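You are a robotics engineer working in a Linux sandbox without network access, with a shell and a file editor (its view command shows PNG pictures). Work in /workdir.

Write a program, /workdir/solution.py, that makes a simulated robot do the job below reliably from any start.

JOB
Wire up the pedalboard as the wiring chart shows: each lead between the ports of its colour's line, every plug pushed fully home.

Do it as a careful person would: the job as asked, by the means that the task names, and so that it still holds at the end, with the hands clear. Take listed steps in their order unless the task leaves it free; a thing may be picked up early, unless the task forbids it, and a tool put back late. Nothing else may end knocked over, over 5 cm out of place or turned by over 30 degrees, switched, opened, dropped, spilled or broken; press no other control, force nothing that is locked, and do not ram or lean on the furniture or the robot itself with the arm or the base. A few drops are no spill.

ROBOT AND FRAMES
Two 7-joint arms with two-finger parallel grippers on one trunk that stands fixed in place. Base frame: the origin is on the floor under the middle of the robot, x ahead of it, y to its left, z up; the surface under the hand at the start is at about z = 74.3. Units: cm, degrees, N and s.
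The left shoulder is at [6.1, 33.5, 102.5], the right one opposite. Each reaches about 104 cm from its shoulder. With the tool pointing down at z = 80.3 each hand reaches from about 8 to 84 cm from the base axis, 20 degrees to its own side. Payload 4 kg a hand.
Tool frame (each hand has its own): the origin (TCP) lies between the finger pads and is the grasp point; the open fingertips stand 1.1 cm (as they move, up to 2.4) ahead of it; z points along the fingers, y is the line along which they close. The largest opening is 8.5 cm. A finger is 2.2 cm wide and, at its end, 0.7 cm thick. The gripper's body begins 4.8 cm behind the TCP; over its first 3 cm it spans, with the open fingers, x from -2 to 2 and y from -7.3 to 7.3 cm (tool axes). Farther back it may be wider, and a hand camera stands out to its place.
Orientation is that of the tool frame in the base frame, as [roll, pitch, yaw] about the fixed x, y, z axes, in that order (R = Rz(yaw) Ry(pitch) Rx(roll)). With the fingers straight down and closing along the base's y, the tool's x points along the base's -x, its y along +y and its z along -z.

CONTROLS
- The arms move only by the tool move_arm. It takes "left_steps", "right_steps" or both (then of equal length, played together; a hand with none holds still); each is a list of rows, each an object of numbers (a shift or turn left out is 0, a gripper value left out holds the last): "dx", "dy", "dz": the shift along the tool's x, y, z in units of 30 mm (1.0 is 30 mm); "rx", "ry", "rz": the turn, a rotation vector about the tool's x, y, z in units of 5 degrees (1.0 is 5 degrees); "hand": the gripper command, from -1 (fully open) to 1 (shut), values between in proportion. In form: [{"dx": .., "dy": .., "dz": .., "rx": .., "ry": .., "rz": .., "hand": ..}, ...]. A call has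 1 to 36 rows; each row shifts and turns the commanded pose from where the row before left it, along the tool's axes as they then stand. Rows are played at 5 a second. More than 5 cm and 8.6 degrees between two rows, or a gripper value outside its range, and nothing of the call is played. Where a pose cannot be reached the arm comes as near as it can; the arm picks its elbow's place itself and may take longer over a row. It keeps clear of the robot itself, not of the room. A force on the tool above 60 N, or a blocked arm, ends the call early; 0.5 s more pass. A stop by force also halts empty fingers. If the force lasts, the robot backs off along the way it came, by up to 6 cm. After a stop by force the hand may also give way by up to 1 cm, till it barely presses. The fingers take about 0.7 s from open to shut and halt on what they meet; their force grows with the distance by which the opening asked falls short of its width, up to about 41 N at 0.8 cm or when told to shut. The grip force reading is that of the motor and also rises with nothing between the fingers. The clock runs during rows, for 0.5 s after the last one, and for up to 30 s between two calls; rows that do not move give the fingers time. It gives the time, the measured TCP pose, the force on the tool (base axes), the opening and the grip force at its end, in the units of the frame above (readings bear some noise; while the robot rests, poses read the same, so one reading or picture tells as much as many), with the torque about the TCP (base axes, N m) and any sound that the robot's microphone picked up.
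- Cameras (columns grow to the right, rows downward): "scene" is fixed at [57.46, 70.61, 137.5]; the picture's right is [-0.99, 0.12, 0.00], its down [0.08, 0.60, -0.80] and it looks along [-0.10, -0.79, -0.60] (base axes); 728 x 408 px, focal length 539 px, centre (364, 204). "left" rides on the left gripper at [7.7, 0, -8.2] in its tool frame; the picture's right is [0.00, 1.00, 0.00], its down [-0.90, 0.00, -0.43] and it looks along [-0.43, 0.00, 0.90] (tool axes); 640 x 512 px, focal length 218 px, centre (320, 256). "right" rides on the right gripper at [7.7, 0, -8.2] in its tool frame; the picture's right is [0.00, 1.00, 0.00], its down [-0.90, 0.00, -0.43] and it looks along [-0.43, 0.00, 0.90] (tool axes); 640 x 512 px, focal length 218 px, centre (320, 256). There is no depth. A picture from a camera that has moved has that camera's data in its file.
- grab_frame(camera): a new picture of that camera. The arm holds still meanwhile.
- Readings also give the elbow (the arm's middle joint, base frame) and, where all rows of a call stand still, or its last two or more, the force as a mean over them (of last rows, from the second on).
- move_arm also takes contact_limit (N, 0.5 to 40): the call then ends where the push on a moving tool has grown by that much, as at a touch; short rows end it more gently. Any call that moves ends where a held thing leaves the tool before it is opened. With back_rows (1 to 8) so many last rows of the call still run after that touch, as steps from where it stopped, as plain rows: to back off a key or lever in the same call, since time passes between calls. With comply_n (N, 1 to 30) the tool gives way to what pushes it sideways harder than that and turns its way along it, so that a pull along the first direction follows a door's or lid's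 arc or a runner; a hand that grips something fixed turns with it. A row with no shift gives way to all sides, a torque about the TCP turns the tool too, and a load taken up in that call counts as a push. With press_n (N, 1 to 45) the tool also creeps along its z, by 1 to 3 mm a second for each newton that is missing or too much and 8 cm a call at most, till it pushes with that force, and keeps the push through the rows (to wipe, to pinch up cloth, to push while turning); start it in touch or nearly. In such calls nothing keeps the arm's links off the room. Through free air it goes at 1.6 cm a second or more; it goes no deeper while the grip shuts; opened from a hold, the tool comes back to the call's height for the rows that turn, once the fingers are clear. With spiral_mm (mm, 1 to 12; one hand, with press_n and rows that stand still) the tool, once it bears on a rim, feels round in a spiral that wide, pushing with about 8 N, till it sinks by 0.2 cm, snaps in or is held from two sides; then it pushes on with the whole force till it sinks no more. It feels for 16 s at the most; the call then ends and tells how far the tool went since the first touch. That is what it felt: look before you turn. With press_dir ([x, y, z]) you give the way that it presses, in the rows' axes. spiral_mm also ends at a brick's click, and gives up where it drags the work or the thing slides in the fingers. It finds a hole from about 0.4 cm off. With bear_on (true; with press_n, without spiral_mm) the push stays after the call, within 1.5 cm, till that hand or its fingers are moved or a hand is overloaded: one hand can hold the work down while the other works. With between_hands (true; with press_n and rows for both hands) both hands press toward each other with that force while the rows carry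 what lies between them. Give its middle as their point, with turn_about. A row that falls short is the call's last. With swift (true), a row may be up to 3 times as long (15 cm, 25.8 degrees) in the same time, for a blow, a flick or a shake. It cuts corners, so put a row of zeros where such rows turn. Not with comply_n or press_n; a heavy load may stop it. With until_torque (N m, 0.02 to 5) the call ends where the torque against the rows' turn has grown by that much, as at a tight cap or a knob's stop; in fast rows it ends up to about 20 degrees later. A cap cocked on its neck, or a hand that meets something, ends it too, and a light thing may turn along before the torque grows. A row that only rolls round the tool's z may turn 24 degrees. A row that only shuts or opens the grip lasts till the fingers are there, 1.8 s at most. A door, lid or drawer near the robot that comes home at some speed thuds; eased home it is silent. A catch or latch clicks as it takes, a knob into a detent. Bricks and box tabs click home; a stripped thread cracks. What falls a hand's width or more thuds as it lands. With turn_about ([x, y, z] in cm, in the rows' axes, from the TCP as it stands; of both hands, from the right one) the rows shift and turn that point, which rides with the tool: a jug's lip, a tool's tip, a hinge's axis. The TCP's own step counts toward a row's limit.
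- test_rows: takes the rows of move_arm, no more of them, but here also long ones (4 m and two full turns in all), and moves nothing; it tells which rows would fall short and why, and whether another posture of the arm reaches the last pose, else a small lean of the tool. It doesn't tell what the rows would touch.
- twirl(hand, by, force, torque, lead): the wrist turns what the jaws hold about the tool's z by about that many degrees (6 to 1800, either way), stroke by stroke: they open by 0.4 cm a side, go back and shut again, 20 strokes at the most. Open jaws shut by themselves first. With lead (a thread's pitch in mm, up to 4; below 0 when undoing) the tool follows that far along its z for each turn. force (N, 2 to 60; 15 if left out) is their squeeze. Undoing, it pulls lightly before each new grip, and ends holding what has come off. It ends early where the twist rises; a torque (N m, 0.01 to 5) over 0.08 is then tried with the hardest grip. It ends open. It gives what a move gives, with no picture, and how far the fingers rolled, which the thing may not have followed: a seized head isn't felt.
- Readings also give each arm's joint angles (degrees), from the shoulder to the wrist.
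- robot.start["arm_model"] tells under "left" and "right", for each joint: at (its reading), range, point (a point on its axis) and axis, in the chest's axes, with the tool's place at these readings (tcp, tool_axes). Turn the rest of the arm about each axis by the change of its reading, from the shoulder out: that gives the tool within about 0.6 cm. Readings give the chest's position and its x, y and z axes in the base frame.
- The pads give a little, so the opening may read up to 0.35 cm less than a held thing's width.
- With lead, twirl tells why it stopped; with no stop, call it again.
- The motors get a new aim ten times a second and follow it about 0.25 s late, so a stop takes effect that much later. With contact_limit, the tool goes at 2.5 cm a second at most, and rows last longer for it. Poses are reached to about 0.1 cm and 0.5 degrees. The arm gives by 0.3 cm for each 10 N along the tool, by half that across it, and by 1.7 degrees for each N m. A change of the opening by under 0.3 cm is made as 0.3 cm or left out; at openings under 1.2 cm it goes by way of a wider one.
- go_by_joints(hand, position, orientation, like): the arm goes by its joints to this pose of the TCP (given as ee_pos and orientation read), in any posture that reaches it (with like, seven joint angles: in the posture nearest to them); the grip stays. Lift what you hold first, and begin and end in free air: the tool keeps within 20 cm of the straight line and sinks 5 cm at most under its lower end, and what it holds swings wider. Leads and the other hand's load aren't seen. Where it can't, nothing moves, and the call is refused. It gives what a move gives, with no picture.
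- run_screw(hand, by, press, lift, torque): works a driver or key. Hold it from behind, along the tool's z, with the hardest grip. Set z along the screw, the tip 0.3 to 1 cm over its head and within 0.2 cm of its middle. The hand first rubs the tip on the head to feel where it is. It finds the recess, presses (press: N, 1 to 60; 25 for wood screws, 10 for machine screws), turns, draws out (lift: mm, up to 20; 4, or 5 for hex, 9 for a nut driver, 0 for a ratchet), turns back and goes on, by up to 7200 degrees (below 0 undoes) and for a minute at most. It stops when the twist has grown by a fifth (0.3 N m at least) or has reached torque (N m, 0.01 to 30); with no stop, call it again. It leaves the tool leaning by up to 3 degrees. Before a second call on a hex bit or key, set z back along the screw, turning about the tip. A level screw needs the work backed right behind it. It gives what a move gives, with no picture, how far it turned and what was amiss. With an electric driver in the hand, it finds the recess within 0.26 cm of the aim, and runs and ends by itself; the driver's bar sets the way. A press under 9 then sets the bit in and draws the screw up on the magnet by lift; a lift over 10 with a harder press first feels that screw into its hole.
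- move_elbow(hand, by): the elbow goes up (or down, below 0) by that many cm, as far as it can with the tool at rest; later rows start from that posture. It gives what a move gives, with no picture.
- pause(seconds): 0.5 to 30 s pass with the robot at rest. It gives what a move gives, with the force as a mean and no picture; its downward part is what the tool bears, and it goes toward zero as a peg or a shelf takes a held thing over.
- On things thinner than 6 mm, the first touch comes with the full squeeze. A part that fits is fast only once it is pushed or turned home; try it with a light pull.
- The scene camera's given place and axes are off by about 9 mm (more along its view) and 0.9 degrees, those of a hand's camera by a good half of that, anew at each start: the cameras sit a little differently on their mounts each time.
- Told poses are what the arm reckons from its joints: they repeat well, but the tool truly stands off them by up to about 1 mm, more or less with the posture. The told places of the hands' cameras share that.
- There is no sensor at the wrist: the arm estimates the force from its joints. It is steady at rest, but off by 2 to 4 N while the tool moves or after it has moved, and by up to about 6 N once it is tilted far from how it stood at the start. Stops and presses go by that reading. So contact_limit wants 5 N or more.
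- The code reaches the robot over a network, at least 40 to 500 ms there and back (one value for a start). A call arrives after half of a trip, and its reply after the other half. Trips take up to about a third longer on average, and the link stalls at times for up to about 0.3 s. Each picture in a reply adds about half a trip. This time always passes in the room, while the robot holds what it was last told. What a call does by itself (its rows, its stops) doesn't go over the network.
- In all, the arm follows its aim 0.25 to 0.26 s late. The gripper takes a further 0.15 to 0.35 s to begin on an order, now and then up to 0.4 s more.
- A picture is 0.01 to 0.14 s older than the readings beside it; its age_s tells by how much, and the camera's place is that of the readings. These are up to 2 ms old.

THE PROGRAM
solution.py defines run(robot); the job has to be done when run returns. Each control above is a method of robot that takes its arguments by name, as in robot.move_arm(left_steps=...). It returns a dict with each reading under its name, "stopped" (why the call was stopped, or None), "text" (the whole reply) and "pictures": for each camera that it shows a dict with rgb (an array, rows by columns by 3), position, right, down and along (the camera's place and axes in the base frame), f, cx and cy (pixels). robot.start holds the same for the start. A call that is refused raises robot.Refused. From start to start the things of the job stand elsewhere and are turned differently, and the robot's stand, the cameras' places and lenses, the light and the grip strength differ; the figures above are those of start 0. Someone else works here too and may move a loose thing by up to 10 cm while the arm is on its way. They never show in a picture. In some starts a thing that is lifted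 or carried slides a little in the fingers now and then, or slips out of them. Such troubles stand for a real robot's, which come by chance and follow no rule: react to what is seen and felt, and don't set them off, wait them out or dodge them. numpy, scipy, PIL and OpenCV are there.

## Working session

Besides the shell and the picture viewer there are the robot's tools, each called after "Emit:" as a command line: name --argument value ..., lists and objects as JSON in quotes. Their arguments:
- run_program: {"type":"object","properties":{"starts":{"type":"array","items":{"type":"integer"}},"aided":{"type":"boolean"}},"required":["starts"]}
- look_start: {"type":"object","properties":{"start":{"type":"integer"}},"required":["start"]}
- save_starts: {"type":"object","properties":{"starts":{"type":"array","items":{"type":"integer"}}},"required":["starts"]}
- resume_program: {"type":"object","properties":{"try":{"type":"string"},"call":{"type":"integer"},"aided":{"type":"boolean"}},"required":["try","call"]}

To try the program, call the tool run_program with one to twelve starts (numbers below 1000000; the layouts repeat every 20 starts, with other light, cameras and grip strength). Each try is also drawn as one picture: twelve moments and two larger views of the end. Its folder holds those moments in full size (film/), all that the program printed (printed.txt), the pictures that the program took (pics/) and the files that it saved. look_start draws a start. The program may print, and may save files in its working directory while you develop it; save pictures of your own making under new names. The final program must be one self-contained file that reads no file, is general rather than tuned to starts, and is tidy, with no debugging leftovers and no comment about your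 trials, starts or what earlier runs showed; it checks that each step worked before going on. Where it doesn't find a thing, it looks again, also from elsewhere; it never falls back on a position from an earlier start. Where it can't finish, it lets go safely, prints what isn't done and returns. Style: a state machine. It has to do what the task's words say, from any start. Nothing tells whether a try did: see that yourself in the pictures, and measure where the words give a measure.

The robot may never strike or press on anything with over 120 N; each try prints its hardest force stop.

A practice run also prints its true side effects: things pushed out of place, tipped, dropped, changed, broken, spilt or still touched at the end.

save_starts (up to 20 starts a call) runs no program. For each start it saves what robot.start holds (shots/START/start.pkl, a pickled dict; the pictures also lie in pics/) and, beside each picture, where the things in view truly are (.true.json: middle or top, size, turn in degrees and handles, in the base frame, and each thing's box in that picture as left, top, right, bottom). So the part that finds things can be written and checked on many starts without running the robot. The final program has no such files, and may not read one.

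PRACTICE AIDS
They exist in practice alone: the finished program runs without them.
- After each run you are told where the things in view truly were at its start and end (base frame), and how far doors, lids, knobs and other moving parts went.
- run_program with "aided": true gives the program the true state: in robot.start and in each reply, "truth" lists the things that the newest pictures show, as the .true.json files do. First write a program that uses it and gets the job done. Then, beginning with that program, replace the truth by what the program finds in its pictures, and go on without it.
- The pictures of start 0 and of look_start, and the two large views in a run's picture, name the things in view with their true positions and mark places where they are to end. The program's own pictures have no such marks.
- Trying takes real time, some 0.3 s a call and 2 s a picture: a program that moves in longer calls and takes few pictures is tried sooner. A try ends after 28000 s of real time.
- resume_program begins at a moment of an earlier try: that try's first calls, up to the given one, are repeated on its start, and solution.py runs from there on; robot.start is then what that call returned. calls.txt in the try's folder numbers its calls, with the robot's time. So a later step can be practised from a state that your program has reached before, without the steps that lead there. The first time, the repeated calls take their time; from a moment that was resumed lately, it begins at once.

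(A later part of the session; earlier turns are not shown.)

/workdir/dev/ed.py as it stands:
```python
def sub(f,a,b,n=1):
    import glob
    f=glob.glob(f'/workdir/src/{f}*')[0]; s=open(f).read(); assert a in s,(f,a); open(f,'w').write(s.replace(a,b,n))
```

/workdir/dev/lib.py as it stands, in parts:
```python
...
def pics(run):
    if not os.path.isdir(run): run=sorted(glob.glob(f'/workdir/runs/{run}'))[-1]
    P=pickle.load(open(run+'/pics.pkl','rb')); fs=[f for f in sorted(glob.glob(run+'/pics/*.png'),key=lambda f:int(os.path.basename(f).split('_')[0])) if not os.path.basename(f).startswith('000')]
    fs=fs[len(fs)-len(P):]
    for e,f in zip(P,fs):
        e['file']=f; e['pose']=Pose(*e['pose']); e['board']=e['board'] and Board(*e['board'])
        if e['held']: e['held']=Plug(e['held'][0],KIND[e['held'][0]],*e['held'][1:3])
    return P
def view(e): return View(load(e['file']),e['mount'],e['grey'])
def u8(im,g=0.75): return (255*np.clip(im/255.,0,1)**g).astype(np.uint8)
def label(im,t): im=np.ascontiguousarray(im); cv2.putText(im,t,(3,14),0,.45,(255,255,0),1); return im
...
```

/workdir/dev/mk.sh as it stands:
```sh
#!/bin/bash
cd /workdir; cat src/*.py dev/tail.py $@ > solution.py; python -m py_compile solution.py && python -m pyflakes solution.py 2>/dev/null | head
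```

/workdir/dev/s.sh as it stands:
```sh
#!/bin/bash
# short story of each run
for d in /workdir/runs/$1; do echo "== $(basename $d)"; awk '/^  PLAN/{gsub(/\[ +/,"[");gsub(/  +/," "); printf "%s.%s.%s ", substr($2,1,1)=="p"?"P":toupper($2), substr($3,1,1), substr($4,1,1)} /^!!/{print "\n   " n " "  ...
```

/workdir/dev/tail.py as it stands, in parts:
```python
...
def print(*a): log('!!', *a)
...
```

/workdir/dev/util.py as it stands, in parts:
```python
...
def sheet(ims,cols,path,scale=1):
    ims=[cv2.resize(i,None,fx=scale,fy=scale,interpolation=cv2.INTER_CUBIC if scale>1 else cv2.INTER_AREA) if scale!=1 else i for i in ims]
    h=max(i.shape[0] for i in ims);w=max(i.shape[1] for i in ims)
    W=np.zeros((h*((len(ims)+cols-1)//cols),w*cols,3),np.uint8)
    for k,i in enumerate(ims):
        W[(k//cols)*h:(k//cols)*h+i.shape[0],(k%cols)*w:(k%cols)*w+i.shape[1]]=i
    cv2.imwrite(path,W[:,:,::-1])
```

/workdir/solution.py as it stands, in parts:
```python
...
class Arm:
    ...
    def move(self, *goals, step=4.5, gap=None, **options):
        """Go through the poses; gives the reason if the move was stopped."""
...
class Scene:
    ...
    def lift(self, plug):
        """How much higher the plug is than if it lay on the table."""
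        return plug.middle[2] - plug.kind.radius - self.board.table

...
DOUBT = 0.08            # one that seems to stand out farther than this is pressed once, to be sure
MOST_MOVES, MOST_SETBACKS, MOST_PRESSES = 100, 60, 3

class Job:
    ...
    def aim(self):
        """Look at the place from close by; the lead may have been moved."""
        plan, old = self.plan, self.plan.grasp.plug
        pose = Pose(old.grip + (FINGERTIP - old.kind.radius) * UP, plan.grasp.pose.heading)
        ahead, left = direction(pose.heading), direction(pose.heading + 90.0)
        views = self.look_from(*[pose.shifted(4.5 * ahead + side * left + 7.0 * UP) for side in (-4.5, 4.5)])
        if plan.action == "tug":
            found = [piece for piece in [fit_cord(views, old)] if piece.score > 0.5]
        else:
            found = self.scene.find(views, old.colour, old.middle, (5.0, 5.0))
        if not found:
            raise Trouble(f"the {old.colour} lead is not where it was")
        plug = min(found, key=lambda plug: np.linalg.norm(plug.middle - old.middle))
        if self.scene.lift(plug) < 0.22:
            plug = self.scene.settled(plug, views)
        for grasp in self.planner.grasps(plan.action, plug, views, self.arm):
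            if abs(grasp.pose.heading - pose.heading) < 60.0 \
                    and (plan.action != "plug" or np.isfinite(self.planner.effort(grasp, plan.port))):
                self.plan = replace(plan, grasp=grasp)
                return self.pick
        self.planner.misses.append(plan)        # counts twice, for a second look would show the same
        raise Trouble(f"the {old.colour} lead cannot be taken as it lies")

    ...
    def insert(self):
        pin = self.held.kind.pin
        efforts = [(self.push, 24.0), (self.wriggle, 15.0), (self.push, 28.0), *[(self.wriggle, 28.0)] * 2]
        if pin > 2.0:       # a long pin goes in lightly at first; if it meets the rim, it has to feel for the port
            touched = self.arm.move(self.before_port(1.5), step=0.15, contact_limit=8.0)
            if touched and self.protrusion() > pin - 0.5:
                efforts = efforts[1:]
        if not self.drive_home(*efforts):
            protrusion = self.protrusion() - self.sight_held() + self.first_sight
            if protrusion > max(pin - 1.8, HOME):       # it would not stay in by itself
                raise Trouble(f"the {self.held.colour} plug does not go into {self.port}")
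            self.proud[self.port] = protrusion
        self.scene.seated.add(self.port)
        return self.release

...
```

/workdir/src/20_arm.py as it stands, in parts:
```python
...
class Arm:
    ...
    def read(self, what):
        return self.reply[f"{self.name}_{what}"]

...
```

```bash
cd /workdir; cat dev/lib.py | head -40; cat > dev/held.py <<'EOF'
exec(open('/workdir/dev/lib.py').read())
P=pics(sys.argv[1]); calls=[int(a) for a in sys.argv[2:]]
ims=[]
for e in P:
    if e['call'] in calls:
        c=np.uint8(np.clip(np.float32(e['view'].picture['rgb'])[190:380,240:400]*1.5,0,255))
        ims.append(cv2.resize(c,None,fx=3,fy=3,interpolation=cv2.INTER_CUBIC)[...,::-1])
cv2.imwrite('/tmp/m2.png',np.hstack(ims))
EOF
python dev/held.py '032*9203' 206 209 219
```

```text
import sys,pickle,glob,time,os
sys.path.insert(0,'/workdir/dev'); from util import sheet
for f in sorted(glob.glob('/workdir/src/*.py')): exec(compile(open(f).read(),f,'exec'))
np.set_printoptions(precision=2,suppress=True,linewidth=200)
def calib(k):
    d=pickle.load(open(f'/workdir/runs/008_start{k}/cal.pkl','rb')); c=f'/tmp/cal{k}.pkl'
    if not os.path.exists(c):
        board=Board(*d['board']); S=[]
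        for e in d['data']:
            if e['tag']=='cal':
                v=View(e['pic']); m=match_ports(v,board,2.5)
                if m: S.append((e['hand'],v,m))
        b,m,res=fit_board(board,S); pickle.dump((b.origin,b.yaw,m),open(c,'wb'))
    o,y,m=pickle.load(open(c,'rb'))
    for e in d['data']: e['view']=View(e['pic'],m[e['hand']])
    return Board(o,y),d['data']
KS=[0,2,4,5,7,9,11,14,16,17]
def true_plugs(truth):
    out=[]
    leads={t['name'].split()[0]:t for t in truth if 'lead' in t['name']}
    for t in truth:
        if not t['name'].endswith('plug'): continue
        c=t['name'].split()[0]; ctr=np.array(t['centre'])
        if c not in leads: continue
        ends=np.array(leads[c]['corners']); half=t['size'][2]/2
        e=ends[np.argmin(np.abs(np.linalg.norm(ends-ctr,axis=1)-half))]
        out.append((c,ctr,unit(ctr-e)))
    return out
KIND=dict(red=BARREL,white=BARREL,yellow=JACK,green=JACK)
def tplugs(truth): return [Plug(c,KIND[c],ctr+ax*(0.72 if KIND[c] is JACK else 1.25),ax) for c,ctr,ax in true_plugs(truth)]
def perr(p,T):
    t=min([t for t in T if t.colour==p.colour],key=lambda t:np.linalg.norm(t.middle-p.middle),default=None)
    if t is None: return np.full(5,9.)
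    d=p.middle-t.middle
    return np.array([d@t.axis,d@unit(np.cross(UP,t.axis)),d[2],wrap(heading_of(p.axis)-heading_of(t.axis)),np.degrees(np.arcsin(p.axis[2])-np.arcsin(t.axis[2]))])
from util import load
def pics(run):
    if not os.path.isdir(run): run=sorted(glob.glob(f'/workdir/runs/{run}'))[-1]
    P=pickle.load(open(run+'/pics.pkl','rb')); fs=[f for f in sorted(glob.glob(run+'/pics/*.png'),key=lambda f:int(os.path.basename(f).split('_')[0])) if not os.path.basename(f).startswith('000')]
    fs=fs[len(fs)-len(P):]Traceback (most recent call last):
  File "/workdir/dev/held.py", line 6, in <module>
    c=np.uint8(np.clip(np.float32(e['view'].picture['rgb'])[190:380,240:400]*1.5,0,255))
                                  ~^^^^^^^^
KeyError: 'view'
```

```bash
cd /workdir; sed -n 40,70p dev/lib.py
```

```text
    fs=fs[len(fs)-len(P):]
    for e,f in zip(P,fs):
        e['file']=f; e['pose']=Pose(*e['pose']); e['board']=e['board'] and Board(*e['board'])
        if e['held']: e['held']=Plug(e['held'][0],KIND[e['held'][0]],*e['held'][1:3])
    return P
def view(e): return View(load(e['file']),e['mount'],e['grey'])
def u8(im,g=0.75): return (255*np.clip(im/255.,0,1)**g).astype(np.uint8)
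def label(im,t): im=np.ascontiguousarray(im); cv2.putText(im,t,(3,14),0,.45,(255,255,0),1); return im
def ortho(e,cell=0.13,x=(3,-38),y=(33,-50)):
    b=e['board']; return u8(view(e).sample(grid(b.to_base([0,0,-4.1]),b.axes[:,0],b.axes[:,1],np.arange(*x,-cell),np.arange(*y,-cell))))
```

```bash
cd /workdir; sed -i "s/e\['view'\].picture/view(e).picture/" dev/held.py; python dev/held.py '032*9203' 206 209 219
```

```text
(no output)
```

View /tmp/m2.png

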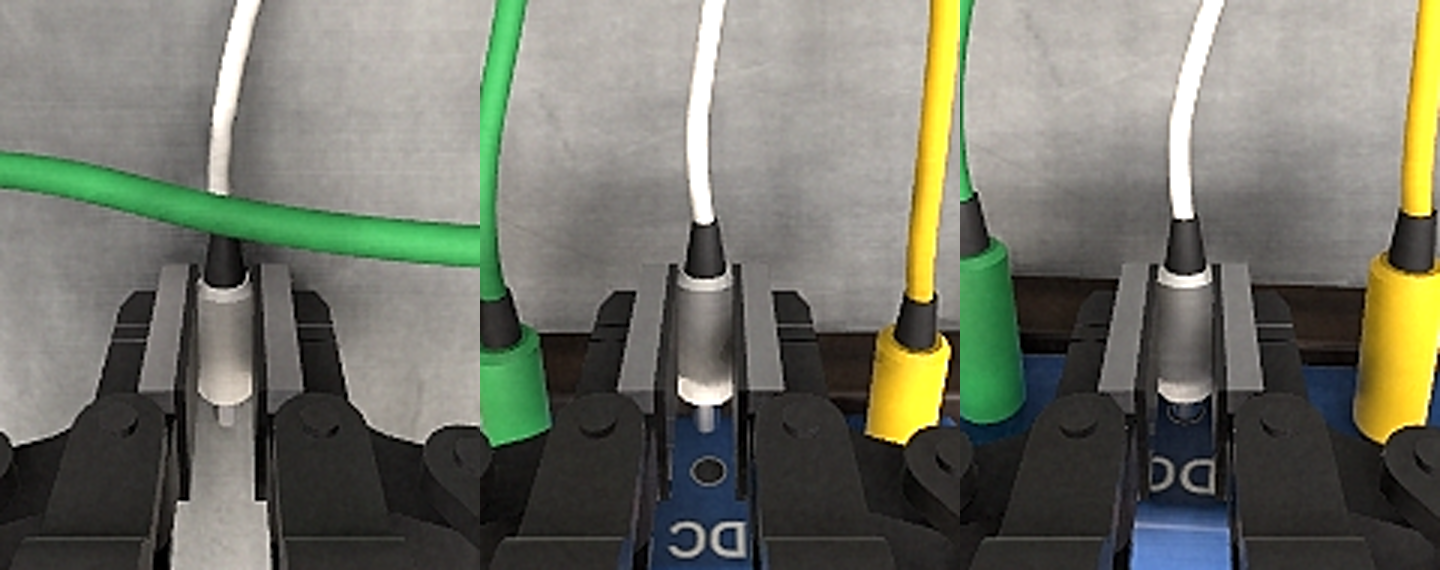

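```bash
cd /workdir; cp -r src /tmp/src_v17; python - <<'EOF'
exec(open('/workdir/dev/ed.py').read())
sub('60', '''        if self.scene.lift(plug) < 0.22:
''', '''        if self.scene.lift(plug) < FLAT[plan.action]:
''')
sub('60', '''MOST_MOVES, MOST''', '''FLAT = {"plug": 0.22, "relay": 0.45, "tug": 0.7}    # what seems no higher than this is taken as lying on the table
MOST_MOVES, MOST''')
sub('60', '''would not stay in by itself
''', '''would not stay in by itself
                self.arm.move(self.trail[-1], step=0.3, contact_limit=28.0)
''')
EOF
diff -r /tmp/src_v17 src; dev/mk.sh; python -c "import ast;ast.parse(open('solution.py').read())"
```

```text
diff -r /tmp/src_v17/60_job.py src/60_job.py
7a8
> FLAT = {"plug": 0.22, "relay": 0.45, "tug": 0.7}    # what seems no higher than this is taken as lying on the table
173c174
<         if self.scene.lift(plug) < 0.22:
---
>         if self.scene.lift(plug) < FLAT[plan.action]:
324a326
>                 self.arm.move(self.trail[-1], step=0.3, contact_limit=28.0)
```

Emit:
run_program --starts '[9210,9211,9212,9213,9214,9215,9216,9217,9218,9219,9202,9203]' --aided true

```text
start 9210: the program ran to its end; ended at 636 s after 292 calls; force stops 0; side effects: none; picture: runs/033_start9210/film.png
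truly, at the start (base frame, cm): yellow patch lead middle [35.3, 10.7, 74.3]; yellow plug middle [35.2, 31.1, 74.6], turned 8.0 degrees; yellow plug middle [35.6, -9.7, 74.6], turned 21.0 degrees; green patch lead middle [46.6, 12.1, 74.3]; green plug middle [45.6, 32.5, 74.6], turned 14.0 degrees; green plug middle [47.7, -8.2, 74.6], turned 10.0 degrees; red power lead middle [42.6, 2.7, 74.3]; red plug middle [43.5, 25.1, 74.6], turned 70.0 degrees; red plug middle [42.1, -19.6, 74.6], turned 9.0 degrees; white power lead middle [52.3, 5.4, 74.3]; white plug middle [53.4, 27.8, 74.6], turned 11.0 degrees; white plug middle [51.6, -16.9, 74.6], turned 5.0 degrees; wiring chart middle [89.7, 0.6, 91.1], turned -77.0 degrees
truly, at the end (base frame, cm): yellow patch lead middle [47.7, 9.8, 76.7]; yellow plug middle [59.1, 12.0, 78.5], turned -117.0 degrees; yellow plug middle [59.1, 6.0, 78.5], turned 76.0 degrees; green patch lead middle [47.6, -5.3, 76.6]; green plug middle [59.1, -2.0, 78.5], turned 92.0 degrees; green plug middle [59.1, -9.8, 78.5], turned -62.0 degrees; red power lead middle [47.2, 23.2, 76.2]; red plug middle [58.6, 16.0, 78.5], turned 89.0 degrees; white power lead middle [48.4, 14.5, 76.1]; white plug middle [58.6, 26.3, 78.5], turned -109.0 degrees; white plug middle [58.6, 2.0, 78.5], turned -89.0 degrees; blue duster middle [53.4, -53.1, 76.4], its own corners [[57.3, -51.2, 74.4], [50.9, -43.4, 74.4], [59.6, -52.8, 76.7], [49.6, -64.9, 74.4]], 22% lying open; cleaner bottle middle [38.5, -73.4, 79.4], turned -90.0 degrees; polish bottle middle [47.0, -73.4, 79.4], turned -90.0 degrees; fret oil bottle middle [55.5, -73.4, 79.4], turned -90.0 degrees
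seated 8 moves 11 setbacks 2 t 635.9

start 9211: the program ran to its end; ended at 479 s after 231 calls; force stops 0; side effects: none; picture: runs/033_start9211/film.png
truly, at the start (base frame, cm): yellow patch lead middle [35.2, 5.8, 74.3]; yellow plug middle [33.6, 26.1, 74.6], turned 12.0 degrees; yellow plug middle [37.1, -14.5, 74.6], turned 25.0 degrees; green patch lead middle [46.1, 9.2, 74.3]; green plug middle [46.3, 29.6, 74.6], turned 11.0 degrees; green plug middle [46.1, -11.2, 74.6], turned 7.0 degrees; red power lead middle [41.6, 6.7, 74.3]; red plug middle [42.8, 29.0, 74.6], turned 70.0 degrees; red plug middle [40.8, -15.7, 74.6], turned 8.0 degrees; white power lead middle [50.7, 1.7, 74.3]; white plug middle [52.1, 24.0, 74.6], turned 10.0 degrees; white plug middle [49.7, -20.6, 74.6], turned 4.0 degrees
truly, at the end (base frame, cm): yellow patch lead middle [48.2, 11.2, 76.5]; yellow plug middle [59.1, 12.0, 78.5], turned 164.0 degrees; yellow plug middle [59.1, 6.0, 78.5], turned 80.0 degrees; green patch lead middle [47.6, -5.3, 76.6]; green plug middle [59.1, -2.0, 78.5], turned -156.0 degrees; green plug middle [59.1, -9.8, 78.5], turned -88.0 degrees; red power lead middle [47.2, 23.4, 76.0]; red plug middle [58.6, 30.7, 78.4], turned 93.0 degrees; red plug middle [58.6, 16.0, 78.5], turned 85.0 degrees; white power lead middle [48.3, 13.9, 76.1]; white plug middle [58.6, 26.3, 78.4], turned -155.0 degrees; white plug middle [58.6, 2.0, 78.5], turned -88.0 degrees; blue duster middle [53.3, -53.1, 76.4], its own corners [[57.3, -51.2, 74.4], [50.9, -43.4, 74.4], [59.6, -52.8, 76.7], [49.5, -64.9, 74.4]], 22% lying open; cleaner bottle middle [38.5, -73.4, 79.4], turned -90.0 degrees; polish bottle middle [47.0, -73.4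, 79.4], turned -90.0 degrees; fret oil bottle middle [55.5, -73.4, 79.4], turned -90.0 degrees
seated 8 moves 8 setbacks 0 t 479.2

start 9212: the program ran to its end; ended at 543 s after 246 calls; force stops 0; side effects: none; picture: runs/033_start9212/film.png
truly, at the start (base frame, cm): yellow patch lead middle [31.2, 2.4, 74.3]; yellow plug middle [29.8, 22.8, 74.6], turned 12.0 degrees; yellow plug middle [33.0, -17.9, 74.6], turned 25.0 degrees; green patch lead middle [41.7, -0.7, 74.3]; green plug middle [41.0, 19.7, 74.6], turned 13.0 degrees; green plug middle [42.7, -21.1, 74.6], turned 9.0 degrees; red power lead middle [36.5, 4.9, 74.3]; red plug middle [35.6, 27.2, 74.6], turned 75.0 degrees; red plug middle [37.8, -17.5, 74.6], turned 14.0 degrees; white power lead middle [44.6, 5.7, 74.3]; white plug middle [43.4, 28.0, 74.6], turned 17.0 degrees; white plug middle [46.2, -16.7, 74.6], turned 11.0 degrees; wiring chart middle [82.2, 8.3, 91.1], turned -107.0 degrees
truly, at the end (base frame, cm): yellow patch lead middle [42.7, 4.7, 76.7]; yellow plug middle [54.1, 7.0, 78.5], turned 90.0 degrees; yellow plug middle [54.1, 1.0, 78.5], turned -78.0 degrees; green patch lead middle [42.6, -10.2, 76.8]; green plug middle [54.1, -7.0, 78.5], turned -107.0 degrees; green plug middle [54.1, -14.8, 78.5], turned -148.0 degrees; red power lead middle [42.3, 18.5, 76.1]; red plug middle [53.6, 25.7, 78.5], turned 104.0 degrees; red plug middle [53.6, 11.0, 78.4], turned 10.0 degrees; white power lead middle [43.4, 9.7, 76.0]; white plug middle [53.6, 21.3, 78.5], turned -100.0 degrees; white plug middle [53.6, -3.0, 78.4], turned 81.0 degrees; blue duster middle [48.4, -58.1, 76.4], its own corners [[52.3, -56.2, 74.4], [45.9, -48.4, 74.4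], [54.6, -57.8, 76.7], [44.6, -69.9, 74.4]], 22% lying open; polish bottle middle [42.0, -78.4, 79.4], turned -90.0 degrees; cleaner bottle middle [33.5, -78.4, 79.4], turned -90.0 degrees; fret oil bottle middle [50.5, -78.4, 79.4], turned -90.0 degrees
seated 8 moves 9 setbacks 0 t 543.2

start 9213: the program ran to its end; ended at 546 s after 238 calls; force stops 0; side effects: none; picture: runs/033_start9213/film.png
truly, at the start (base frame, cm): yellow patch lead middle [48.1, 1.5, 74.3]; yellow plug middle [48.3, 21.9, 74.6], turned 7.0 degrees; yellow plug middle [48.2, -18.9, 74.6], turned 20.0 degrees; green patch lead middle [56.9, 0.9, 74.3]; green plug middle [56.2, 21.3, 74.6], turned 13.0 degrees; green plug middle [57.7, -19.5, 74.6], turned 9.0 degrees; red power lead middle [51.0, 7.8, 74.3]; red plug middle [50.6, 30.1, 74.6], turned 73.0 degrees; red plug middle [51.7, -14.6, 74.6], turned 12.0 degrees; white power lead middle [63.7, 4.5, 74.3]; white plug middle [61.4, 26.8, 74.6], turned 20.0 degrees; white plug middle [66.2, -17.7, 74.6], turned 14.0 degrees
truly, at the end (base frame, cm): yellow patch lead middle [58.2, 10.9, 76.5]; yellow plug middle [69.1, 12.0, 78.5], turned 92.0 degrees; yellow plug middle [69.1, 6.0, 78.5], turned 31.0 degrees; green patch lead middle [57.6, -5.3, 76.6]; green plug middle [69.1, -2.0, 78.5], turned 92.0 degrees; green plug middle [69.1, -9.8, 78.5], turned -28.0 degrees; red power lead middle [57.2, 23.3, 76.1]; red plug middle [68.6, 30.7, 78.5], turned 90.0 degrees; red plug middle [68.6, 16.0, 78.5], turned 56.0 degrees; white power lead middle [58.3, 13.8, 76.2]; white plug middle [68.6, 26.3, 78.5], turned 92.0 degrees; white plug middle [68.6, 2.0, 78.5], turned 79.0 degrees; cleaner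 bottle middle [48.5, -73.4, 79.4], turned -90.0 degrees; polish bottle middle [57.0, -73.4, 79.4], turned -90.0 degrees; blue duster middle [63.3, -53.1, 76.4], its own corners [[67.3, -51.2, 74.4], [60.9, -43.4, 74.4], [69.6, -52.8, 76.7], [59.5, -64.9, 74.4]], 22% lying open; fret oil bottle middle [65.5, -73.4, 79.4], turned -90.0 degrees
seated 8 moves 9 setbacks 0 t 546.1

start 9214: the program ran to its end; ended at 478 s after 238 calls; force stops 0; side effects: none; picture: runs/033_start9214/film.png
truly, at the start (base frame, cm): yellow patch lead middle [26.0, -3.0, 74.3]; yellow plug middle [24.2, 17.3, 74.6], turned 13.0 degrees; yellow plug middle [28.1, -23.3, 74.6], turned 26.0 degrees; green patch lead middle [38.2, -2.7, 74.3]; green plug middle [38.7, 17.7, 74.6], turned 10.0 degrees; green plug middle [37.8, -23.1, 74.6], turned 6.0 degrees; red power lead middle [34.2, -1.9, 74.3]; red plug middle [35.3, 20.4, 74.6], turned 70.0 degrees; red plug middle [33.3, -24.3, 74.6], turned 8.0 degrees; white power lead middle [42.7, -6.2, 74.3]; white plug middle [42.0, 16.2, 74.6], turned 16.0 degrees; white plug middle [43.6, -28.5, 74.6], turned 10.0 degrees; wiring chart middle [73.8, -2.2, 91.1], turned -84.0 degrees; blue duster middle [43.3, -63.1, 76.4], its own corners [[47.3, -61.2, 74.4], [40.9, -53.4, 74.4], [49.6, -62.8, 76.7], [39.5, -74.9, 74.4]], 22% lying open
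truly, at the end (base frame, cm): yellow patch lead middle [37.7, -0.2, 76.8]; yellow plug middle [49.1, 2.0, 78.5], turned 98.0 degrees; yellow plug middle [49.1, -4.0, 78.5], turned 65.0 degrees; green patch lead middle [37.6, -15.2, 76.6]; green plug middle [49.1, -12.0, 78.5], turned -126.0 degrees; green plug middle [49.1, -19.8, 78.5], turned -52.0 degrees; red power lead middle [37.4, 13.4, 76.2]; red plug middle [48.6, 20.7, 78.5], turned 90.0 degrees; red plug middle [48.6, 6.0, 78.5], turned -22.0 degrees; white power lead middle [38.4, 4.5, 76.2]; white plug middle [48.6, 16.3, 78.5], turned 90.0 degrees; white plug middle [48.6, -8.0, 78.5], turned 92.0 degrees; blue duster middle [43.3, -63.1, 76.4], its own corners [[47.3, -61.2, 74.4], [40.9, -53.4, 74.4], [49.6, -62.8, 76.7], [39.5, -74.9, 74.4]], 22% lying open; polish bottle middle [37.0, -83.4, 79.4], turned -90.0 degrees; cleaner bottle middle [28.5, -83.4, 79.4], turned -90.0 degrees
seated 8 moves 9 setbacks 0 t 477.9

start 9215: the program ran to its end; ended at 819 s after 350 calls; force stops 0; side effects: none; picture: runs/033_start9215/film.png
truly, at the start (base frame, cm): yellow patch lead middle [35.0, -14.5, 74.4]; yellow plug middle [39.4, 5.5, 74.7], turned 80.0 degrees; yellow plug middle [31.1, -34.5, 74.6], turned -8.0 degrees; green patch lead middle [47.1, -4.0, 74.5]; green plug middle [46.7, 16.5, 74.6], turned -167.0 degrees; green plug middle [46.9, -24.4, 74.6], turned 2.0 degrees; red power lead middle [38.6, -6.2, 74.3]; red plug middle [38.5, 16.2, 74.6], turned 175.0 degrees; red plug middle [39.1, -28.5, 74.6], turned 10.0 degrees; white power lead middle [49.4, -14.1, 74.3]; white plug middle [44.0, 7.6, 74.6], turned 24.0 degrees; white plug middle [55.0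, -35.7, 74.6], turned 23.0 degrees; blue duster middle [53.4, -68.1, 76.4], its own corners [[57.3, -66.2, 74.4], [50.9, -58.4, 74.4], [59.6, -67.8, 76.7], [49.6, -79.9, 74.4]], 22% lying open; wiring chart middle [86.4, -3.1, 91.1], turned -96.0 degrees
truly, at the end (base frame, cm): yellow patch lead middle [47.7, -5.2, 76.7]; yellow plug middle [59.1, -3.0, 78.5], turned -100.0 degrees; yellow plug middle [59.1, -9.0, 78.5], turned 58.0 degrees; green patch lead middle [47.6, -20.7, 76.6]; green plug middle [59.1, -17.0, 78.5], turned 90.0 degrees; green plug middle [59.1, -24.8, 78.5], turned 82.0 degrees; red power lead middle [47.3, 8.5, 76.0]; red plug middle [58.6, 1.0, 78.5], turned -9.0 degrees; white power lead middle [48.4, -0.8, 76.2]; white plug middle [58.6, 11.3, 78.5], turned 90.0 degrees; white plug middle [58.6, -13.0, 78.5], turned 12.0 degrees; blue duster middle [53.4, -68.1, 76.4], its own corners [[57.3, -66.2, 74.4], [50.9, -58.4, 74.4], [59.6, -67.8, 76.7], [49.6, -79.9, 74.4]], 22% lying open; cleaner bottle middle [38.5, -88.4, 79.4], turned -90.0 degrees; fret oil bottle middle [55.5, -88.4, 79.4], turned -90.0 degrees
seated 8 moves 15 setbacks 4 t 818.9

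start 9216: the program ran to its end; ended at 738 s after 345 calls; force stops 0; side effects: none; picture: runs/033_start9216/film.png
truly, at the start (base frame, cm): yellow patch lead middle [38.5, 5.5, 74.3]; yellow plug middle [38.3, 25.9, 74.6], turned 9.0 degrees; yellow plug middle [39.0, -14.9, 74.6], turned 21.0 degrees; green patch lead middle [51.7, 10.7, 74.5]; green plug middle [56.0, 30.6, 74.6], turned -11.0 degrees; green plug middle [47.7, -9.4, 74.6], turned 170.0 degrees; red power lead middle [42.9, 3.0, 74.3]; red plug middle [43.0, 25.4, 74.6], turned 73.0 degrees; red plug middle [43.0, -19.3, 74.6], turned 11.0 degrees; white power lead middle [53.4, 2.1, 74.3]; white plug middle [50.3, 24.3, 74.6], turned 50.0 degrees; white plug middle [56.8, -20.0, 74.6], turned 17.0 degrees
truly, at the end (base frame, cm): yellow patch lead middle [47.7, 9.7, 76.7]; yellow plug middle [59.1, 12.0, 78.5], turned 92.0 degrees; yellow plug middle [59.1, 6.0, 78.5], turned 89.0 degrees; green patch lead middle [47.7, -4.6, 76.7]; green plug middle [59.1, -2.0, 78.5], turned 91.0 degrees; green plug middle [59.1, -9.8, 78.5], turned -54.0 degrees; red power lead middle [47.2, 23.2, 76.0]; red plug middle [58.6, 30.7, 78.5], turned 90.0 degrees; red plug middle [58.5, 16.0, 78.4], turned 66.0 degrees; white power lead middle [50.3, 11.0, 76.4]; white plug middle [58.6, 26.3, 78.5], turned -31.0 degrees; white plug middle [58.6, 2.0, 78.4], turned 93.0 degrees; blue duster middle [53.3, -53.1, 76.4], its own corners [[57.3, -51.2, 74.4], [50.9, -43.4, 74.4], [59.6, -52.8, 76.7], [49.5, -64.9, 74.4]], 22% lying open; cleaner bottle middle [38.5, -73.4, 79.4], turned -90.0 degrees; polish bottle middle [47.0, -73.4, 79.4], turned -90.0 degrees; fret oil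 bottle middle [55.5, -73.4, 79.4], turned -90.0 degrees
seated 8 moves 14 setbacks 2 t 738.3

start 9217: the program ran to its end; ended at 640 s after 284 calls; force stops 0; side effects: none; picture: runs/033_start9217/film.png
truly, at the start (base frame, cm): yellow patch lead middle [42.6, -9.0, 74.3]; yellow plug middle [43.8, 11.4, 74.6], turned 5.0 degrees; yellow plug middle [41.8, -29.4, 74.6], turned 18.0 degrees; green patch lead middle [56.8, -8.2, 74.5]; green plug middle [57.0, 12.2, 74.6], turned 179.0 degrees; green plug middle [55.7, -28.4, 74.6], turned 14.0 degrees; red power lead middle [57.5, -10.6, 74.3]; red plug middle [65.4, 10.2, 74.6], turned 9.0 degrees; red plug middle [51.1, -32.1, 74.6], turned -18.0 degrees; white power lead middle [61.0, 0.0, 74.3]; white plug middle [62.0, 22.1, 74.6], turned 9.0 degrees; white plug middle [61.0, -22.3, 74.6], turned 9.0 degrees
truly, at the end (base frame, cm): yellow patch lead middle [57.8, -0.2, 76.4]; yellow plug middle [69.1, 2.0, 78.5], turned 98.0 degrees; yellow plug middle [69.1, -4.0, 78.5], turned -14.0 degrees; green patch lead middle [61.9, -9.8, 78.3]; green plug middle [69.1, -12.0, 78.5], turned 90.0 degrees; green plug middle [69.1, -19.8, 78.5], turned -62.0 degrees; red power lead middle [62.8, 6.8, 78.2]; red plug middle [68.6, 20.6, 78.5], turned -71.0 degrees; red plug middle [68.6, 6.0, 78.5], turned 90.0 degrees; white power lead middle [59.7, 1.9, 76.5]; white plug middle [68.6, 16.3, 78.5], turned -90.0 degrees; white plug middle [68.6, -8.0, 78.5], turned 112.0 degrees; blue duster middle [63.3, -63.1, 76.4], its own corners [[67.3, -61.2, 74.4], [60.9, -53.4, 74.4], [69.6, -62.8, 76.7], [59.5, -74.9, 74.4]], 22% lying open; polish bottle middle [57.0, -83.4, 79.4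], turned -90.0 degrees
seated 8 moves 11 setbacks 0 t 640.1

start 9218: the program ran to its end; ended at 498 s after 242 calls; force stops 0; side effects: none; picture: runs/033_start9218/film.png
truly, at the start (base frame, cm): yellow patch lead middle [28.0, -5.7, 74.3]; yellow plug middle [28.6, 14.7, 74.6], turned 6.0 degrees; yellow plug middle [27.6, -26.1, 74.6], turned 19.0 degrees; green patch lead middle [42.6, 1.3, 74.3]; green plug middle [41.7, 21.7, 74.6], turned 14.0 degrees; green plug middle [43.7, -19.0, 74.6], turned 10.0 degrees; red power lead middle [36.8, -2.7, 74.3]; red plug middle [33.8, 19.5, 74.6], turned 81.0 degrees; red plug middle [40.2, -24.8, 74.6], turned 19.0 degrees; white power lead middle [48.2, 1.6, 74.3]; white plug middle [47.8, 24.0, 74.6], turned 15.0 degrees; white plug middle [49.0, -20.8, 74.6], turned 9.0 degrees; wiring chart middle [81.4, 1.2, 91.1], turned -81.0 degrees
truly, at the end (base frame, cm): yellow patch lead middle [42.7, 4.8, 76.7]; yellow plug middle [54.1, 7.0, 78.5], turned -118.0 degrees; yellow plug middle [54.1, 1.0, 78.5], turned 52.0 degrees; green patch lead middle [42.6, -10.3, 76.6]; green plug middle [54.1, -7.0, 78.5], turned 124.0 degrees; green plug middle [54.1, -14.8, 78.5], turned -23.0 degrees; red power lead middle [42.2, 18.2, 76.2]; red plug middle [53.6, 25.7, 78.5], turned 90.0 degrees; red plug middle [53.6, 11.0, 78.5], turned -82.0 degrees; white power lead middle [43.4, 9.4, 76.2]; white plug middle [53.6, 21.3, 78.5], turned 92.0 degrees; white plug middle [53.6, -3.0, 78.5], turned 48.0 degrees; blue duster middle [48.3, -58.1, 76.4], its own corners [[52.3, -56.2, 74.4], [45.9, -48.4, 74.4], [54.6, -57.8, 76.7], [44.5, -69.9, 74.4]], 22% lying open; polish bottle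 middle [42.0, -78.4, 79.4], turned -90.0 degrees; cleaner bottle middle [33.5, -78.4, 79.4], turned -90.0 degrees; fret oil bottle middle [50.5, -78.4, 79.4], turned -90.0 degrees
seated 8 moves 9 setbacks 0 t 497.7

start 9219: the program ran to its end; ended at 501 s after 233 calls; force stops 0; side effects: none; picture: runs/033_start9219/film.png
truly, at the start (base frame, cm): yellow patch lead middle [40.6, 5.6, 74.3]; yellow plug middle [41.2, 26.0, 74.6], turned 6.0 degrees; yellow plug middle [40.3, -14.8, 74.6], turned 19.0 degrees; green patch lead middle [53.6, 9.1, 74.3]; green plug middle [53.8, 29.5, 74.6], turned 11.0 degrees; green plug middle [53.5, -11.3, 74.6], turned 7.0 degrees; red power lead middle [47.2, 8.9, 74.3]; red plug middle [50.5, 31.1, 74.6], turned 64.0 degrees; red plug middle [44.1, -13.2, 74.6], turned 3.0 degrees; white power lead middle [57.6, 5.5, 74.3]; white plug middle [58.8, 27.8, 74.6], turned 11.0 degrees; white plug middle [56.7, -16.9, 74.6], turned 5.0 degrees
truly, at the end (base frame, cm): yellow patch lead middle [52.7, 9.7, 76.7]; yellow plug middle [64.1, 12.0, 78.5], turned 92.0 degrees; yellow plug middle [64.1, 6.0, 78.5], turned 88.0 degrees; green patch lead middle [52.6, -5.3, 76.6]; green plug middle [64.1, -2.0, 78.5], turned 91.0 degrees; green plug middle [64.1, -9.8, 78.5], turned 79.0 degrees; red power lead middle [52.2, 23.3, 76.1]; red plug middle [63.6, 30.7, 78.5], turned 90.0 degrees; red plug middle [63.6, 16.0, 78.5], turned 28.0 degrees; white power lead middle [53.4, 14.4, 76.0]; white plug middle [63.6, 26.3, 78.5], turned 90.0 degrees; white plug middle [63.6, 2.0, 78.4], turned 42.0 degrees; cleaner bottle middle [43.5, -73.4, 79.4], turned -90.0 degrees; blue duster middle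 [58.3, -53.1, 76.4], its own corners [[62.3, -51.2, 74.4], [55.9, -43.4, 74.4], [64.6, -52.8, 76.7], [54.5, -64.9, 74.4]], 22% lying open; polish bottle middle [52.0, -73.4, 79.4], turned -90.0 degrees
seated 8 moves 8 setbacks 1 t 500.4

start 9202: the program ran to its end; ended at 685 s after 333 calls; force stops 0; side effects: none; picture: runs/033_start9202/film.png
truly, at the start (base frame, cm): yellow patch lead middle [42.4, 11.9, 74.3]; yellow plug middle [44.3, 32.2, 74.6], turned 3.0 degrees; yellow plug middle [40.9, -8.5, 74.6], turned 16.0 degrees; green patch lead middle [57.5, 13.7, 74.3]; green plug middle [58.6, 34.0, 74.6], turned 8.0 degrees; green plug middle [56.5, -6.7, 74.6], turned 4.0 degrees; red power lead middle [54.1, 7.4, 74.3]; red plug middle [53.5, 29.8, 74.6], turned 74.0 degrees; red plug middle [55.0, -15.0, 74.6], turned 13.0 degrees; white power lead middle [66.3, 14.6, 74.3]; white plug middle [66.9, 36.9, 74.6], turned 12.0 degrees; white plug middle [65.9, -7.8, 74.6], turned 6.0 degrees
truly, at the end (base frame, cm): yellow patch lead middle [57.7, 14.8, 76.7]; yellow plug middle [69.1, 17.0, 78.5], turned 103.0 degrees; yellow plug middle [69.1, 11.0, 78.5], turned 37.0 degrees; green patch lead middle [57.6, -0.3, 76.6]; green plug middle [69.1, 3.0, 78.5], turned 93.0 degrees; green plug middle [69.1, -4.8, 78.5], turned -20.0 degrees; red power lead middle [57.2, 28.3, 76.2]; red plug middle [68.6, 35.7, 78.5], turned 90.0 degrees; red plug middle [68.6, 21.0, 78.5], turned -47.0 degrees; white power lead middle [58.5, 19.6, 76.0]; white plug middle [68.6, 31.3, 78.5], turned -174.0 degrees; white plug middle [68.6, 7.0, 78.5], turned 3.0 degrees; cleaner bottle middle [48.5, -68.4, 79.4], turned -90.0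 degrees; polish bottle middle [57.0, -68.4, 79.4], turned -90.0 degrees; blue duster middle [63.3, -48.1, 76.4], its own corners [[67.3, -46.2, 74.4], [60.9, -38.4, 74.4], [69.6, -47.8, 76.7], [59.5, -59.9, 74.4]], 22% lying open; fret oil bottle middle [65.5, -68.4, 79.4], turned -90.0 degrees
seated 8 moves 14 setbacks 1 t 684.9

start 9203: the program ran to its end; ended at 679 s after 290 calls; force stops 0; side effects: none; picture: runs/033_start9203/film.png
truly, at the start (base frame, cm): yellow patch lead middle [36.9, 2.9, 74.3]; yellow plug middle [38.1, 23.2, 74.6], turned 4.0 degrees; yellow plug middle [36.0, -17.5, 74.6], turned 17.0 degrees; green patch lead middle [52.1, -3.2, 74.5]; green plug middle [47.9, 16.8, 74.6], turned -170.0 degrees; green plug middle [56.6, -23.1, 74.6], turned 18.0 degrees; red power lead middle [41.5, 6.9, 74.3]; red plug middle [42.5, 29.2, 74.6], turned 70.0 degrees; red plug middle [40.7, -15.5, 74.6], turned 9.0 degrees; white power lead middle [53.8, -0.7, 74.3]; white plug middle [55.2, 21.6, 74.6], turned 10.0 degrees; white plug middle [52.7, -23.0, 74.6], turned 2.0 degrees; wiring chart middle [81.4, 2.0, 91.1], turned -91.0 degrees
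truly, at the end (base frame, cm): yellow patch lead middle [47.7, 4.8, 76.7]; yellow plug middle [59.1, 7.0, 78.5], turned -92.0 degrees; yellow plug middle [59.1, 1.0, 78.5], turned 54.0 degrees; green patch lead middle [47.6, -10.4, 76.7]; green plug middle [59.1, -7.0, 78.5], turned -95.0 degrees; green plug middle [59.1, -14.8, 78.5], turned -90.0 degrees; red power lead middle [47.2, 18.5, 76.1]; red plug middle [58.6, 25.7, 78.5], turned 91.0 degrees; red plug middle [58.6, 11.0, 78.5], turned 87.0 degrees; white power lead middle [48.5, 9.7, 76.1]; white plug middle [58.6, 21.3, 78.5], turned -102.0 degrees; white plug middle [58.6, -3.0, 78.5], turned -80.0 degrees; blue duster middle [53.4, -58.1, 76.4], its own corners [[57.3, -56.2, 74.4], [50.9, -48.4, 74.4], [59.6, -57.8, 76.7], [49.6, -69.9, 74.4]], 22% lying open; cleaner bottle middle [38.5, -78.4, 79.4], turned -90.0 degrees; polish bottle middle [47.0, -78.4, 79.4], turned -90.0 degrees; fret oil bottle middle [55.5, -78.4, 79.4], turned -90.0 degrees
seated 8 moves 11 setbacks 0 t 678.3
```

```bash
cd /workdir; dev/s.sh '033*' | grep -v "^$" | cut -c1-200; python - <<'EOF'
import sys; sys.argv=['x']
exec(open('/workdir/dev/lib.py').read())
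ims=[]
for r in ('033*9210','033*9215','033*9217'):
    P=[e for e in pics(r) if e['tag']=='inspect'][-3:]
    for e in P:
        ims.append(label(cv2.resize(u8(view(e).rgb[0:300,60:580]),None,fx=0.9,fy=0.9),r))
        t=[(x['name'],x['centre']) for x in e['truth'] if x['name']=='red plug']; print(r,t)
sheet(ims,3,'/tmp/m0.png')
EOF
```

```text
== 033_start9202
RELAY.r.w TUG.l.w P.r.g 
   81 !! Setback in aim: the green lead cannot be taken as it lies
RELAY.r.g P.r.g TUG.l.g P.l.g P.l.y spiral(191) P.l.y RELAY.r.w P.l.w P.l.w P.l.r P.l.r 
   333 !! Done: every plug is home in its port.
     SEATS {'-0.08, '-0.11, '-0.04, '-0.06, '-0.03, '-0.06, '-0.03, '-0.0}
== 033_start9203
RELAY.r.g RELAY.l.w RELAY.r.w P.r.g spiral(114) P.l.g P.r.y P.l.y P.r.w P.l.w P.r.r P.l.r 
   290 !! Done: every plug is home in its port.
     SEATS {'-0.07, '-0.09, '-0.04, '-0.04, '-0.05, '-0.06, '0.02, '0.02}
== 033_start9210
P.r.g TUG.l.g 
   67 !! Setback in pick: the fingers met something 0.36 cm too high
TUG.l.g P.l.g 
   106 !! Setback in line_up: the green plug has slid in the fingers
P.r.g P.r.y P.l.y P.r.w P.l.w P.r.r P.l.r 
   292 !! Done: every plug is home in its port.
     SEATS {'-0.04, '-0.06, '-0.02, '-0.02, '-0.03, '-0.04, '0.04, '0.04}
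== 033_start9211
P.r.g P.l.g spiral(77) P.r.y P.l.y spiral(126) P.r.w P.l.w P.r.r P.l.r 
   231 !! Done: every plug is home in its port.
     SEATS {'-0.05, '-0.1, '-0.06, '-0.06, '0.01, '-0.08, '0.04, '0.02}
== 033_start9212
P.r.g P.l.g P.r.y P.l.y RELAY.l.w P.r.w P.l.w P.r.r P.l.r 
   246 !! Done: every plug is home in its port.
     SEATS {'-0.07, '-0.1, '-0.08, '-0.08, '-0.06, '-0.0, '-0.04, '0.02}
== 033_start9213
RELAY.r.w P.r.g P.l.g P.l.y P.l.y P.r.w P.l.w P.l.r P.l.r 
   238 !! Done: every plug is home in its port.
     SEATS {'-0.09, '-0.07, '-0.06, '-0.04, '-0.06, '-0.04, '-0.05, '0.02}
== 033_start9214
RELAY.r.w P.r.g P.l.g P.r.y P.r.y P.r.w P.r.w P.r.r P.l.r 
   238 !! Done: every plug is home in its port.
     SEATS {'-0.05, '-0.07, '-0.08, '-0.04, '-0.07, '-0.08, '-0.01, '0.02}
== 033_start9215
RELAY.r.w P.r.g P.l.g 
   82 !! Setback in aim: the green lead cannot be taken as it lies
RELAY.l.g 
   99 !! Setback in pick: the fingers met something 0.70 cm too high
RELAY.r.g 
   118 !! Setback in pick: the fingers met something 0.73 cm too high
TUG.r.g 
   131 !! Setback in aim: the green lead cannot be taken as it lies
TUG.r.g P.l.g P.r.y RELAY.r.y P.l.y P.r.w P.l.w P.r.r P.l.r 
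   350 !! Done: every plug is home in its port.
     SEATS {'-0.09, '-0.09, '-0.06, '-0.06, '-0.07, '-0.02, '-0.0, '0.02}
== 033_start9216
RELAY.l.g TUG.l.w RELAY.r.w P.r.g 
   100 !! Setback in aim: the green lead cannot be taken as it lies
RELAY.r.g 
   113 !! Setback in aim: the green lead cannot be taken as it lies
TUG.r.g P.r.g P.l.g P.r.y spiral(207) P.l.y P.r.w P.l.w P.r.r P.l.r 
   345 !! Done: every plug is home in its port.
     SEATS {'-0.06, '-0.07, '-0.04, '-0.07, '-0.02, '-0.0, '-0.0, '0.06}
== 033_start9217
RELAY.l.r P.r.g P.r.g P.r.y P.l.y RELAY.l.r RELAY.r.w P.r.w P.l.w P.r.r P.l.r 
   284 !! Done: every plug is home in its port.
     SEATS {'-0.11, '-0.13, '-0.06, '-0.06, '-0.1, '-0.08, '-0.07, '-0.02}
== 033_start9218
RELAY.r.w P.r.g P.l.g P.l.y P.l.y P.r.w P.l.w P.r.r P.l.r 
   242 !! Done: every plug is home in its port.
     SEATS {'-0.08, '-0.09, '-0.06, '-0.04, '-0.02, '-0.06, '-0.0, '-0.02}
== 033_start9219
P.r.g P.l.g P.r.y spiral(100) spiral(103) 
   107 !! Setback in survey: the right arm did not arrive: it fell short
P.l.y P.r.w P.l.w P.l.r P.l.r 
   233 !! Done: every plug is home in its port.
     SEATS {'-0.05, '-0.06, '-0.04, '-0.06, '-0.08, '0.04, '-0.04, '-0.0}
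033*9210 [('red plug', [58.6, 30.7, 78.5]), ('red plug', [58.6, 16.0, 78.5])]
033*9210 [('red plug', [58.6, 30.7, 78.5]), ('red plug', [58.6, 16.0, 78.5])]
033*9210 [('red plug', [58.6, 30.7, 78.5]), ('red plug', [58.6, 16.0, 78.5])]
033*9215 [('red plug', [58.6, 15.7, 78.5]), ('red plug', [58.6, 1.0, 78.5])]
033*9215 [('red plug', [58.6, 15.7, 78.5]), ('red plug', [58.6, 1.0, 78.5])]
033*9215 [('red plug', [58.6, 15.7, 78.5]), ('red plug', [58.6, 1.0, 78.5])]
033*9217 [('red plug', [68.6, 20.6, 78.5]), ('red plug', [68.6, 6.0, 78.5])]
033*9217 [('red plug', [68.6, 20.6, 78.5]), ('red plug', [68.6, 6.0, 78.5])]
033*9217 [('red plug', [68.6, 20.6, 78.5]), ('red plug', [68.6, 6.0, 78.5])]
```

View /tmp/m0.png

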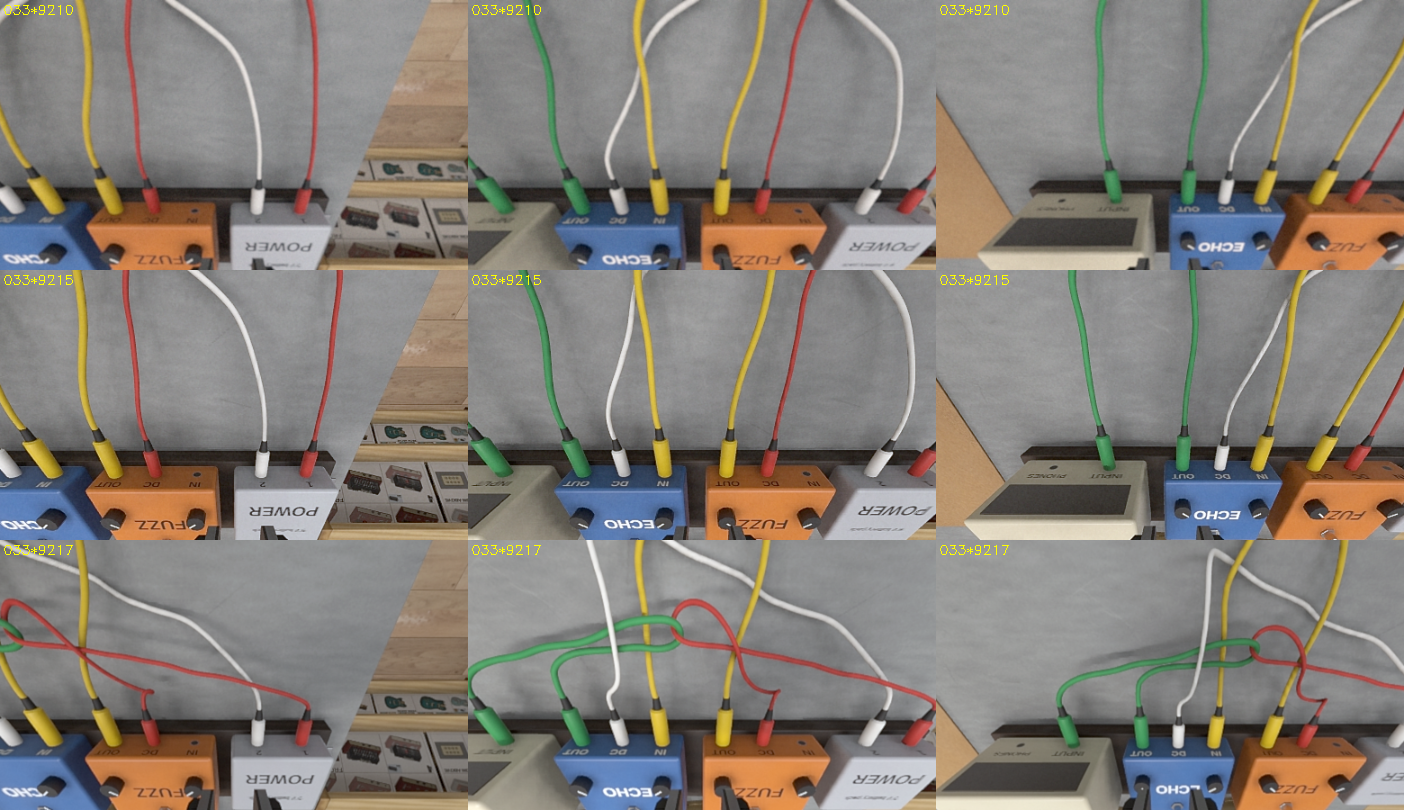

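```bash
cd /workdir; sed -n '/^    9[2] /,/^    11[2-3] /p' runs/033_start9219/log.txt | cut -c1-420 | head -50
```

```text
    92 r 1  t180 [-24.47 -22.13  -2.03] h-92 l-0 r0 F [-2.7  2.1  0.6] gap 1.37    
    pic 93
  SIGHT 1.3322676295501878e-15
STATE carry
    94 r 2 {'cont': 9.0} t182 [-24.5  -22.09   1.54] h-92 l-0 r0 F [-3.4  0.6 -0.3] gap 1.37    
    95 r 27 {'cont': 9.0} t198 [-6.98 -2.97  1.71] h0 l-0 r-0 F [-1.9 -0.5  0.5] gap 1.37    
STATE line_up
    pic 96
  SIGHT 0.02000000000000135
    97 r 1  t199 [-5.96 -3.04  1.68] h0 l-0 r-0 F [-2.  -1.   0.5] gap 1.37    
STATE insert
    98 r 14 {'cont': 8.0} t202 [-5.09 -2.98  1.87] h0 l-0 r-0 F [-2.2 -0.3  1.1] gap 1.37  stopped in row 9 (right hand): the force on the tool changed by as much as was asked; the commanded pose now lies on the row's line, as far along as t  
    99 r 1  t202 [-5.09 -2.98  1.83] h0 l-0 r-0 F [-2.   0.1  1.2] gap 1.37    
    100 r 3 {'pres': 15.0, 'spir': 4.0} t206 [-3.4  -2.92  1.88] h-1 l-1 r-1 F [-1.1 -2.6  2.5] gap 1.37  stopped in row 3 (right hand): it sank and bears again, or is held from two sides; the commanded pose is now the measured one  
    101 r 20 {'cont': 28.0} t210 [-3.15 -3.    1.68] h-0 l-1 r-1 F [ 1.2 -0.7 -1.4] gap 1.37  stopped in row 14 (right hand): the force on the tool changed by as much as was asked; the commanded pose now lies on the row's line, as far along as   
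    102 r 1  t210 [-3.15 -3.    1.68] h-0 l-1 r-1 F [ 2.2 -0.3 -1.5] gap 1.37    
    103 r 3 {'pres': 28.0, 'spir': 4.0} t221 [-1.79 -2.95  1.78] h-0 l-6 r-4 F [-2.2 -2.4  1.5] gap 1.31 snap stopped in row 3 (right hand): it sank and bears again, or is held from two sides; the commanded pose is now the measured one [34.4, 82.2, -2.9, 3.0, 3.2, 102.1, 145.4] ['right hand out of reach, approached as far as the arm can: row 3 (row 3: joint 4 at its end (1 is at the shoulder); short by 0.0 cm and 0.0
STATE release
    104 r 1  t222 [-1.79 -2.94  1.78] h-0 l-6 r-4 F [-1.5 -2.3  1.3] gap 1.31    
    105 r 1  t223 [-1.79 -2.94  1.78] h-0 l-6 r-4 F [-1.9 -1.5  1.3] gap 1.99    
    106 r 3  t225 [-1.78 -2.89  3.71] h-0 l-5 r-4 F [-0.5 -1.2  0.8] gap 1.99   [34.6, 80.9, 1.1, 2.2, -0.7, 103.6, 145.4] ['right hand out of reach, approached as far as the arm can: row 2 (row 2: joint 4 at its end (1 is at the shoulder); short by 0.7 cm and 0.0 degrees)']
STATE survey
    107 r 8  t228 [-8.92 -2.31 17.98] h-5 l0 r0 F [-0.8 -1.4  1. ] gap 2.39    
!! Setback in survey: the right arm did not arrive: it fell short
STATE recover
    108 r 1  t228 [-8.89 -2.33 17.94] h-5 l0 r0 F [-0.8 -1.7  0.9] gap 2.39    
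    109 r 1  t229 [-8.9  -2.33 17.94] h-5 l0 r0 F [-1.  -1.4  0.8] gap 3.08    
    110 r 3  t231 [-8.96 -2.38 21.9 ] h-5 l0 r0 F [-1.  -0.3 -0.1] gap 3.08    
    111 r 3  t232 [-16.78  -2.3   25.75] h-5 l0 r0 F [ 1.6 -0.8  0.8] gap 3.08    
    112 r go_by_joints {'hand': 'right', 'posi': [40.0, -55.0, 104.3], 'orie': [180.0, 0.0, 120.0], 'like': [40.0, 18.0, -10.0, 90.0, 3.0, 72.0, 178.0]} t235 [-24.92 -63.91  25.85] h-60 l-0 r0 F [ 0.2  0.1 -0.3] gap 3.08   [-9.5, 14.5, 30.9, 92.0, -7.9, 75.6, 161.4] 
```

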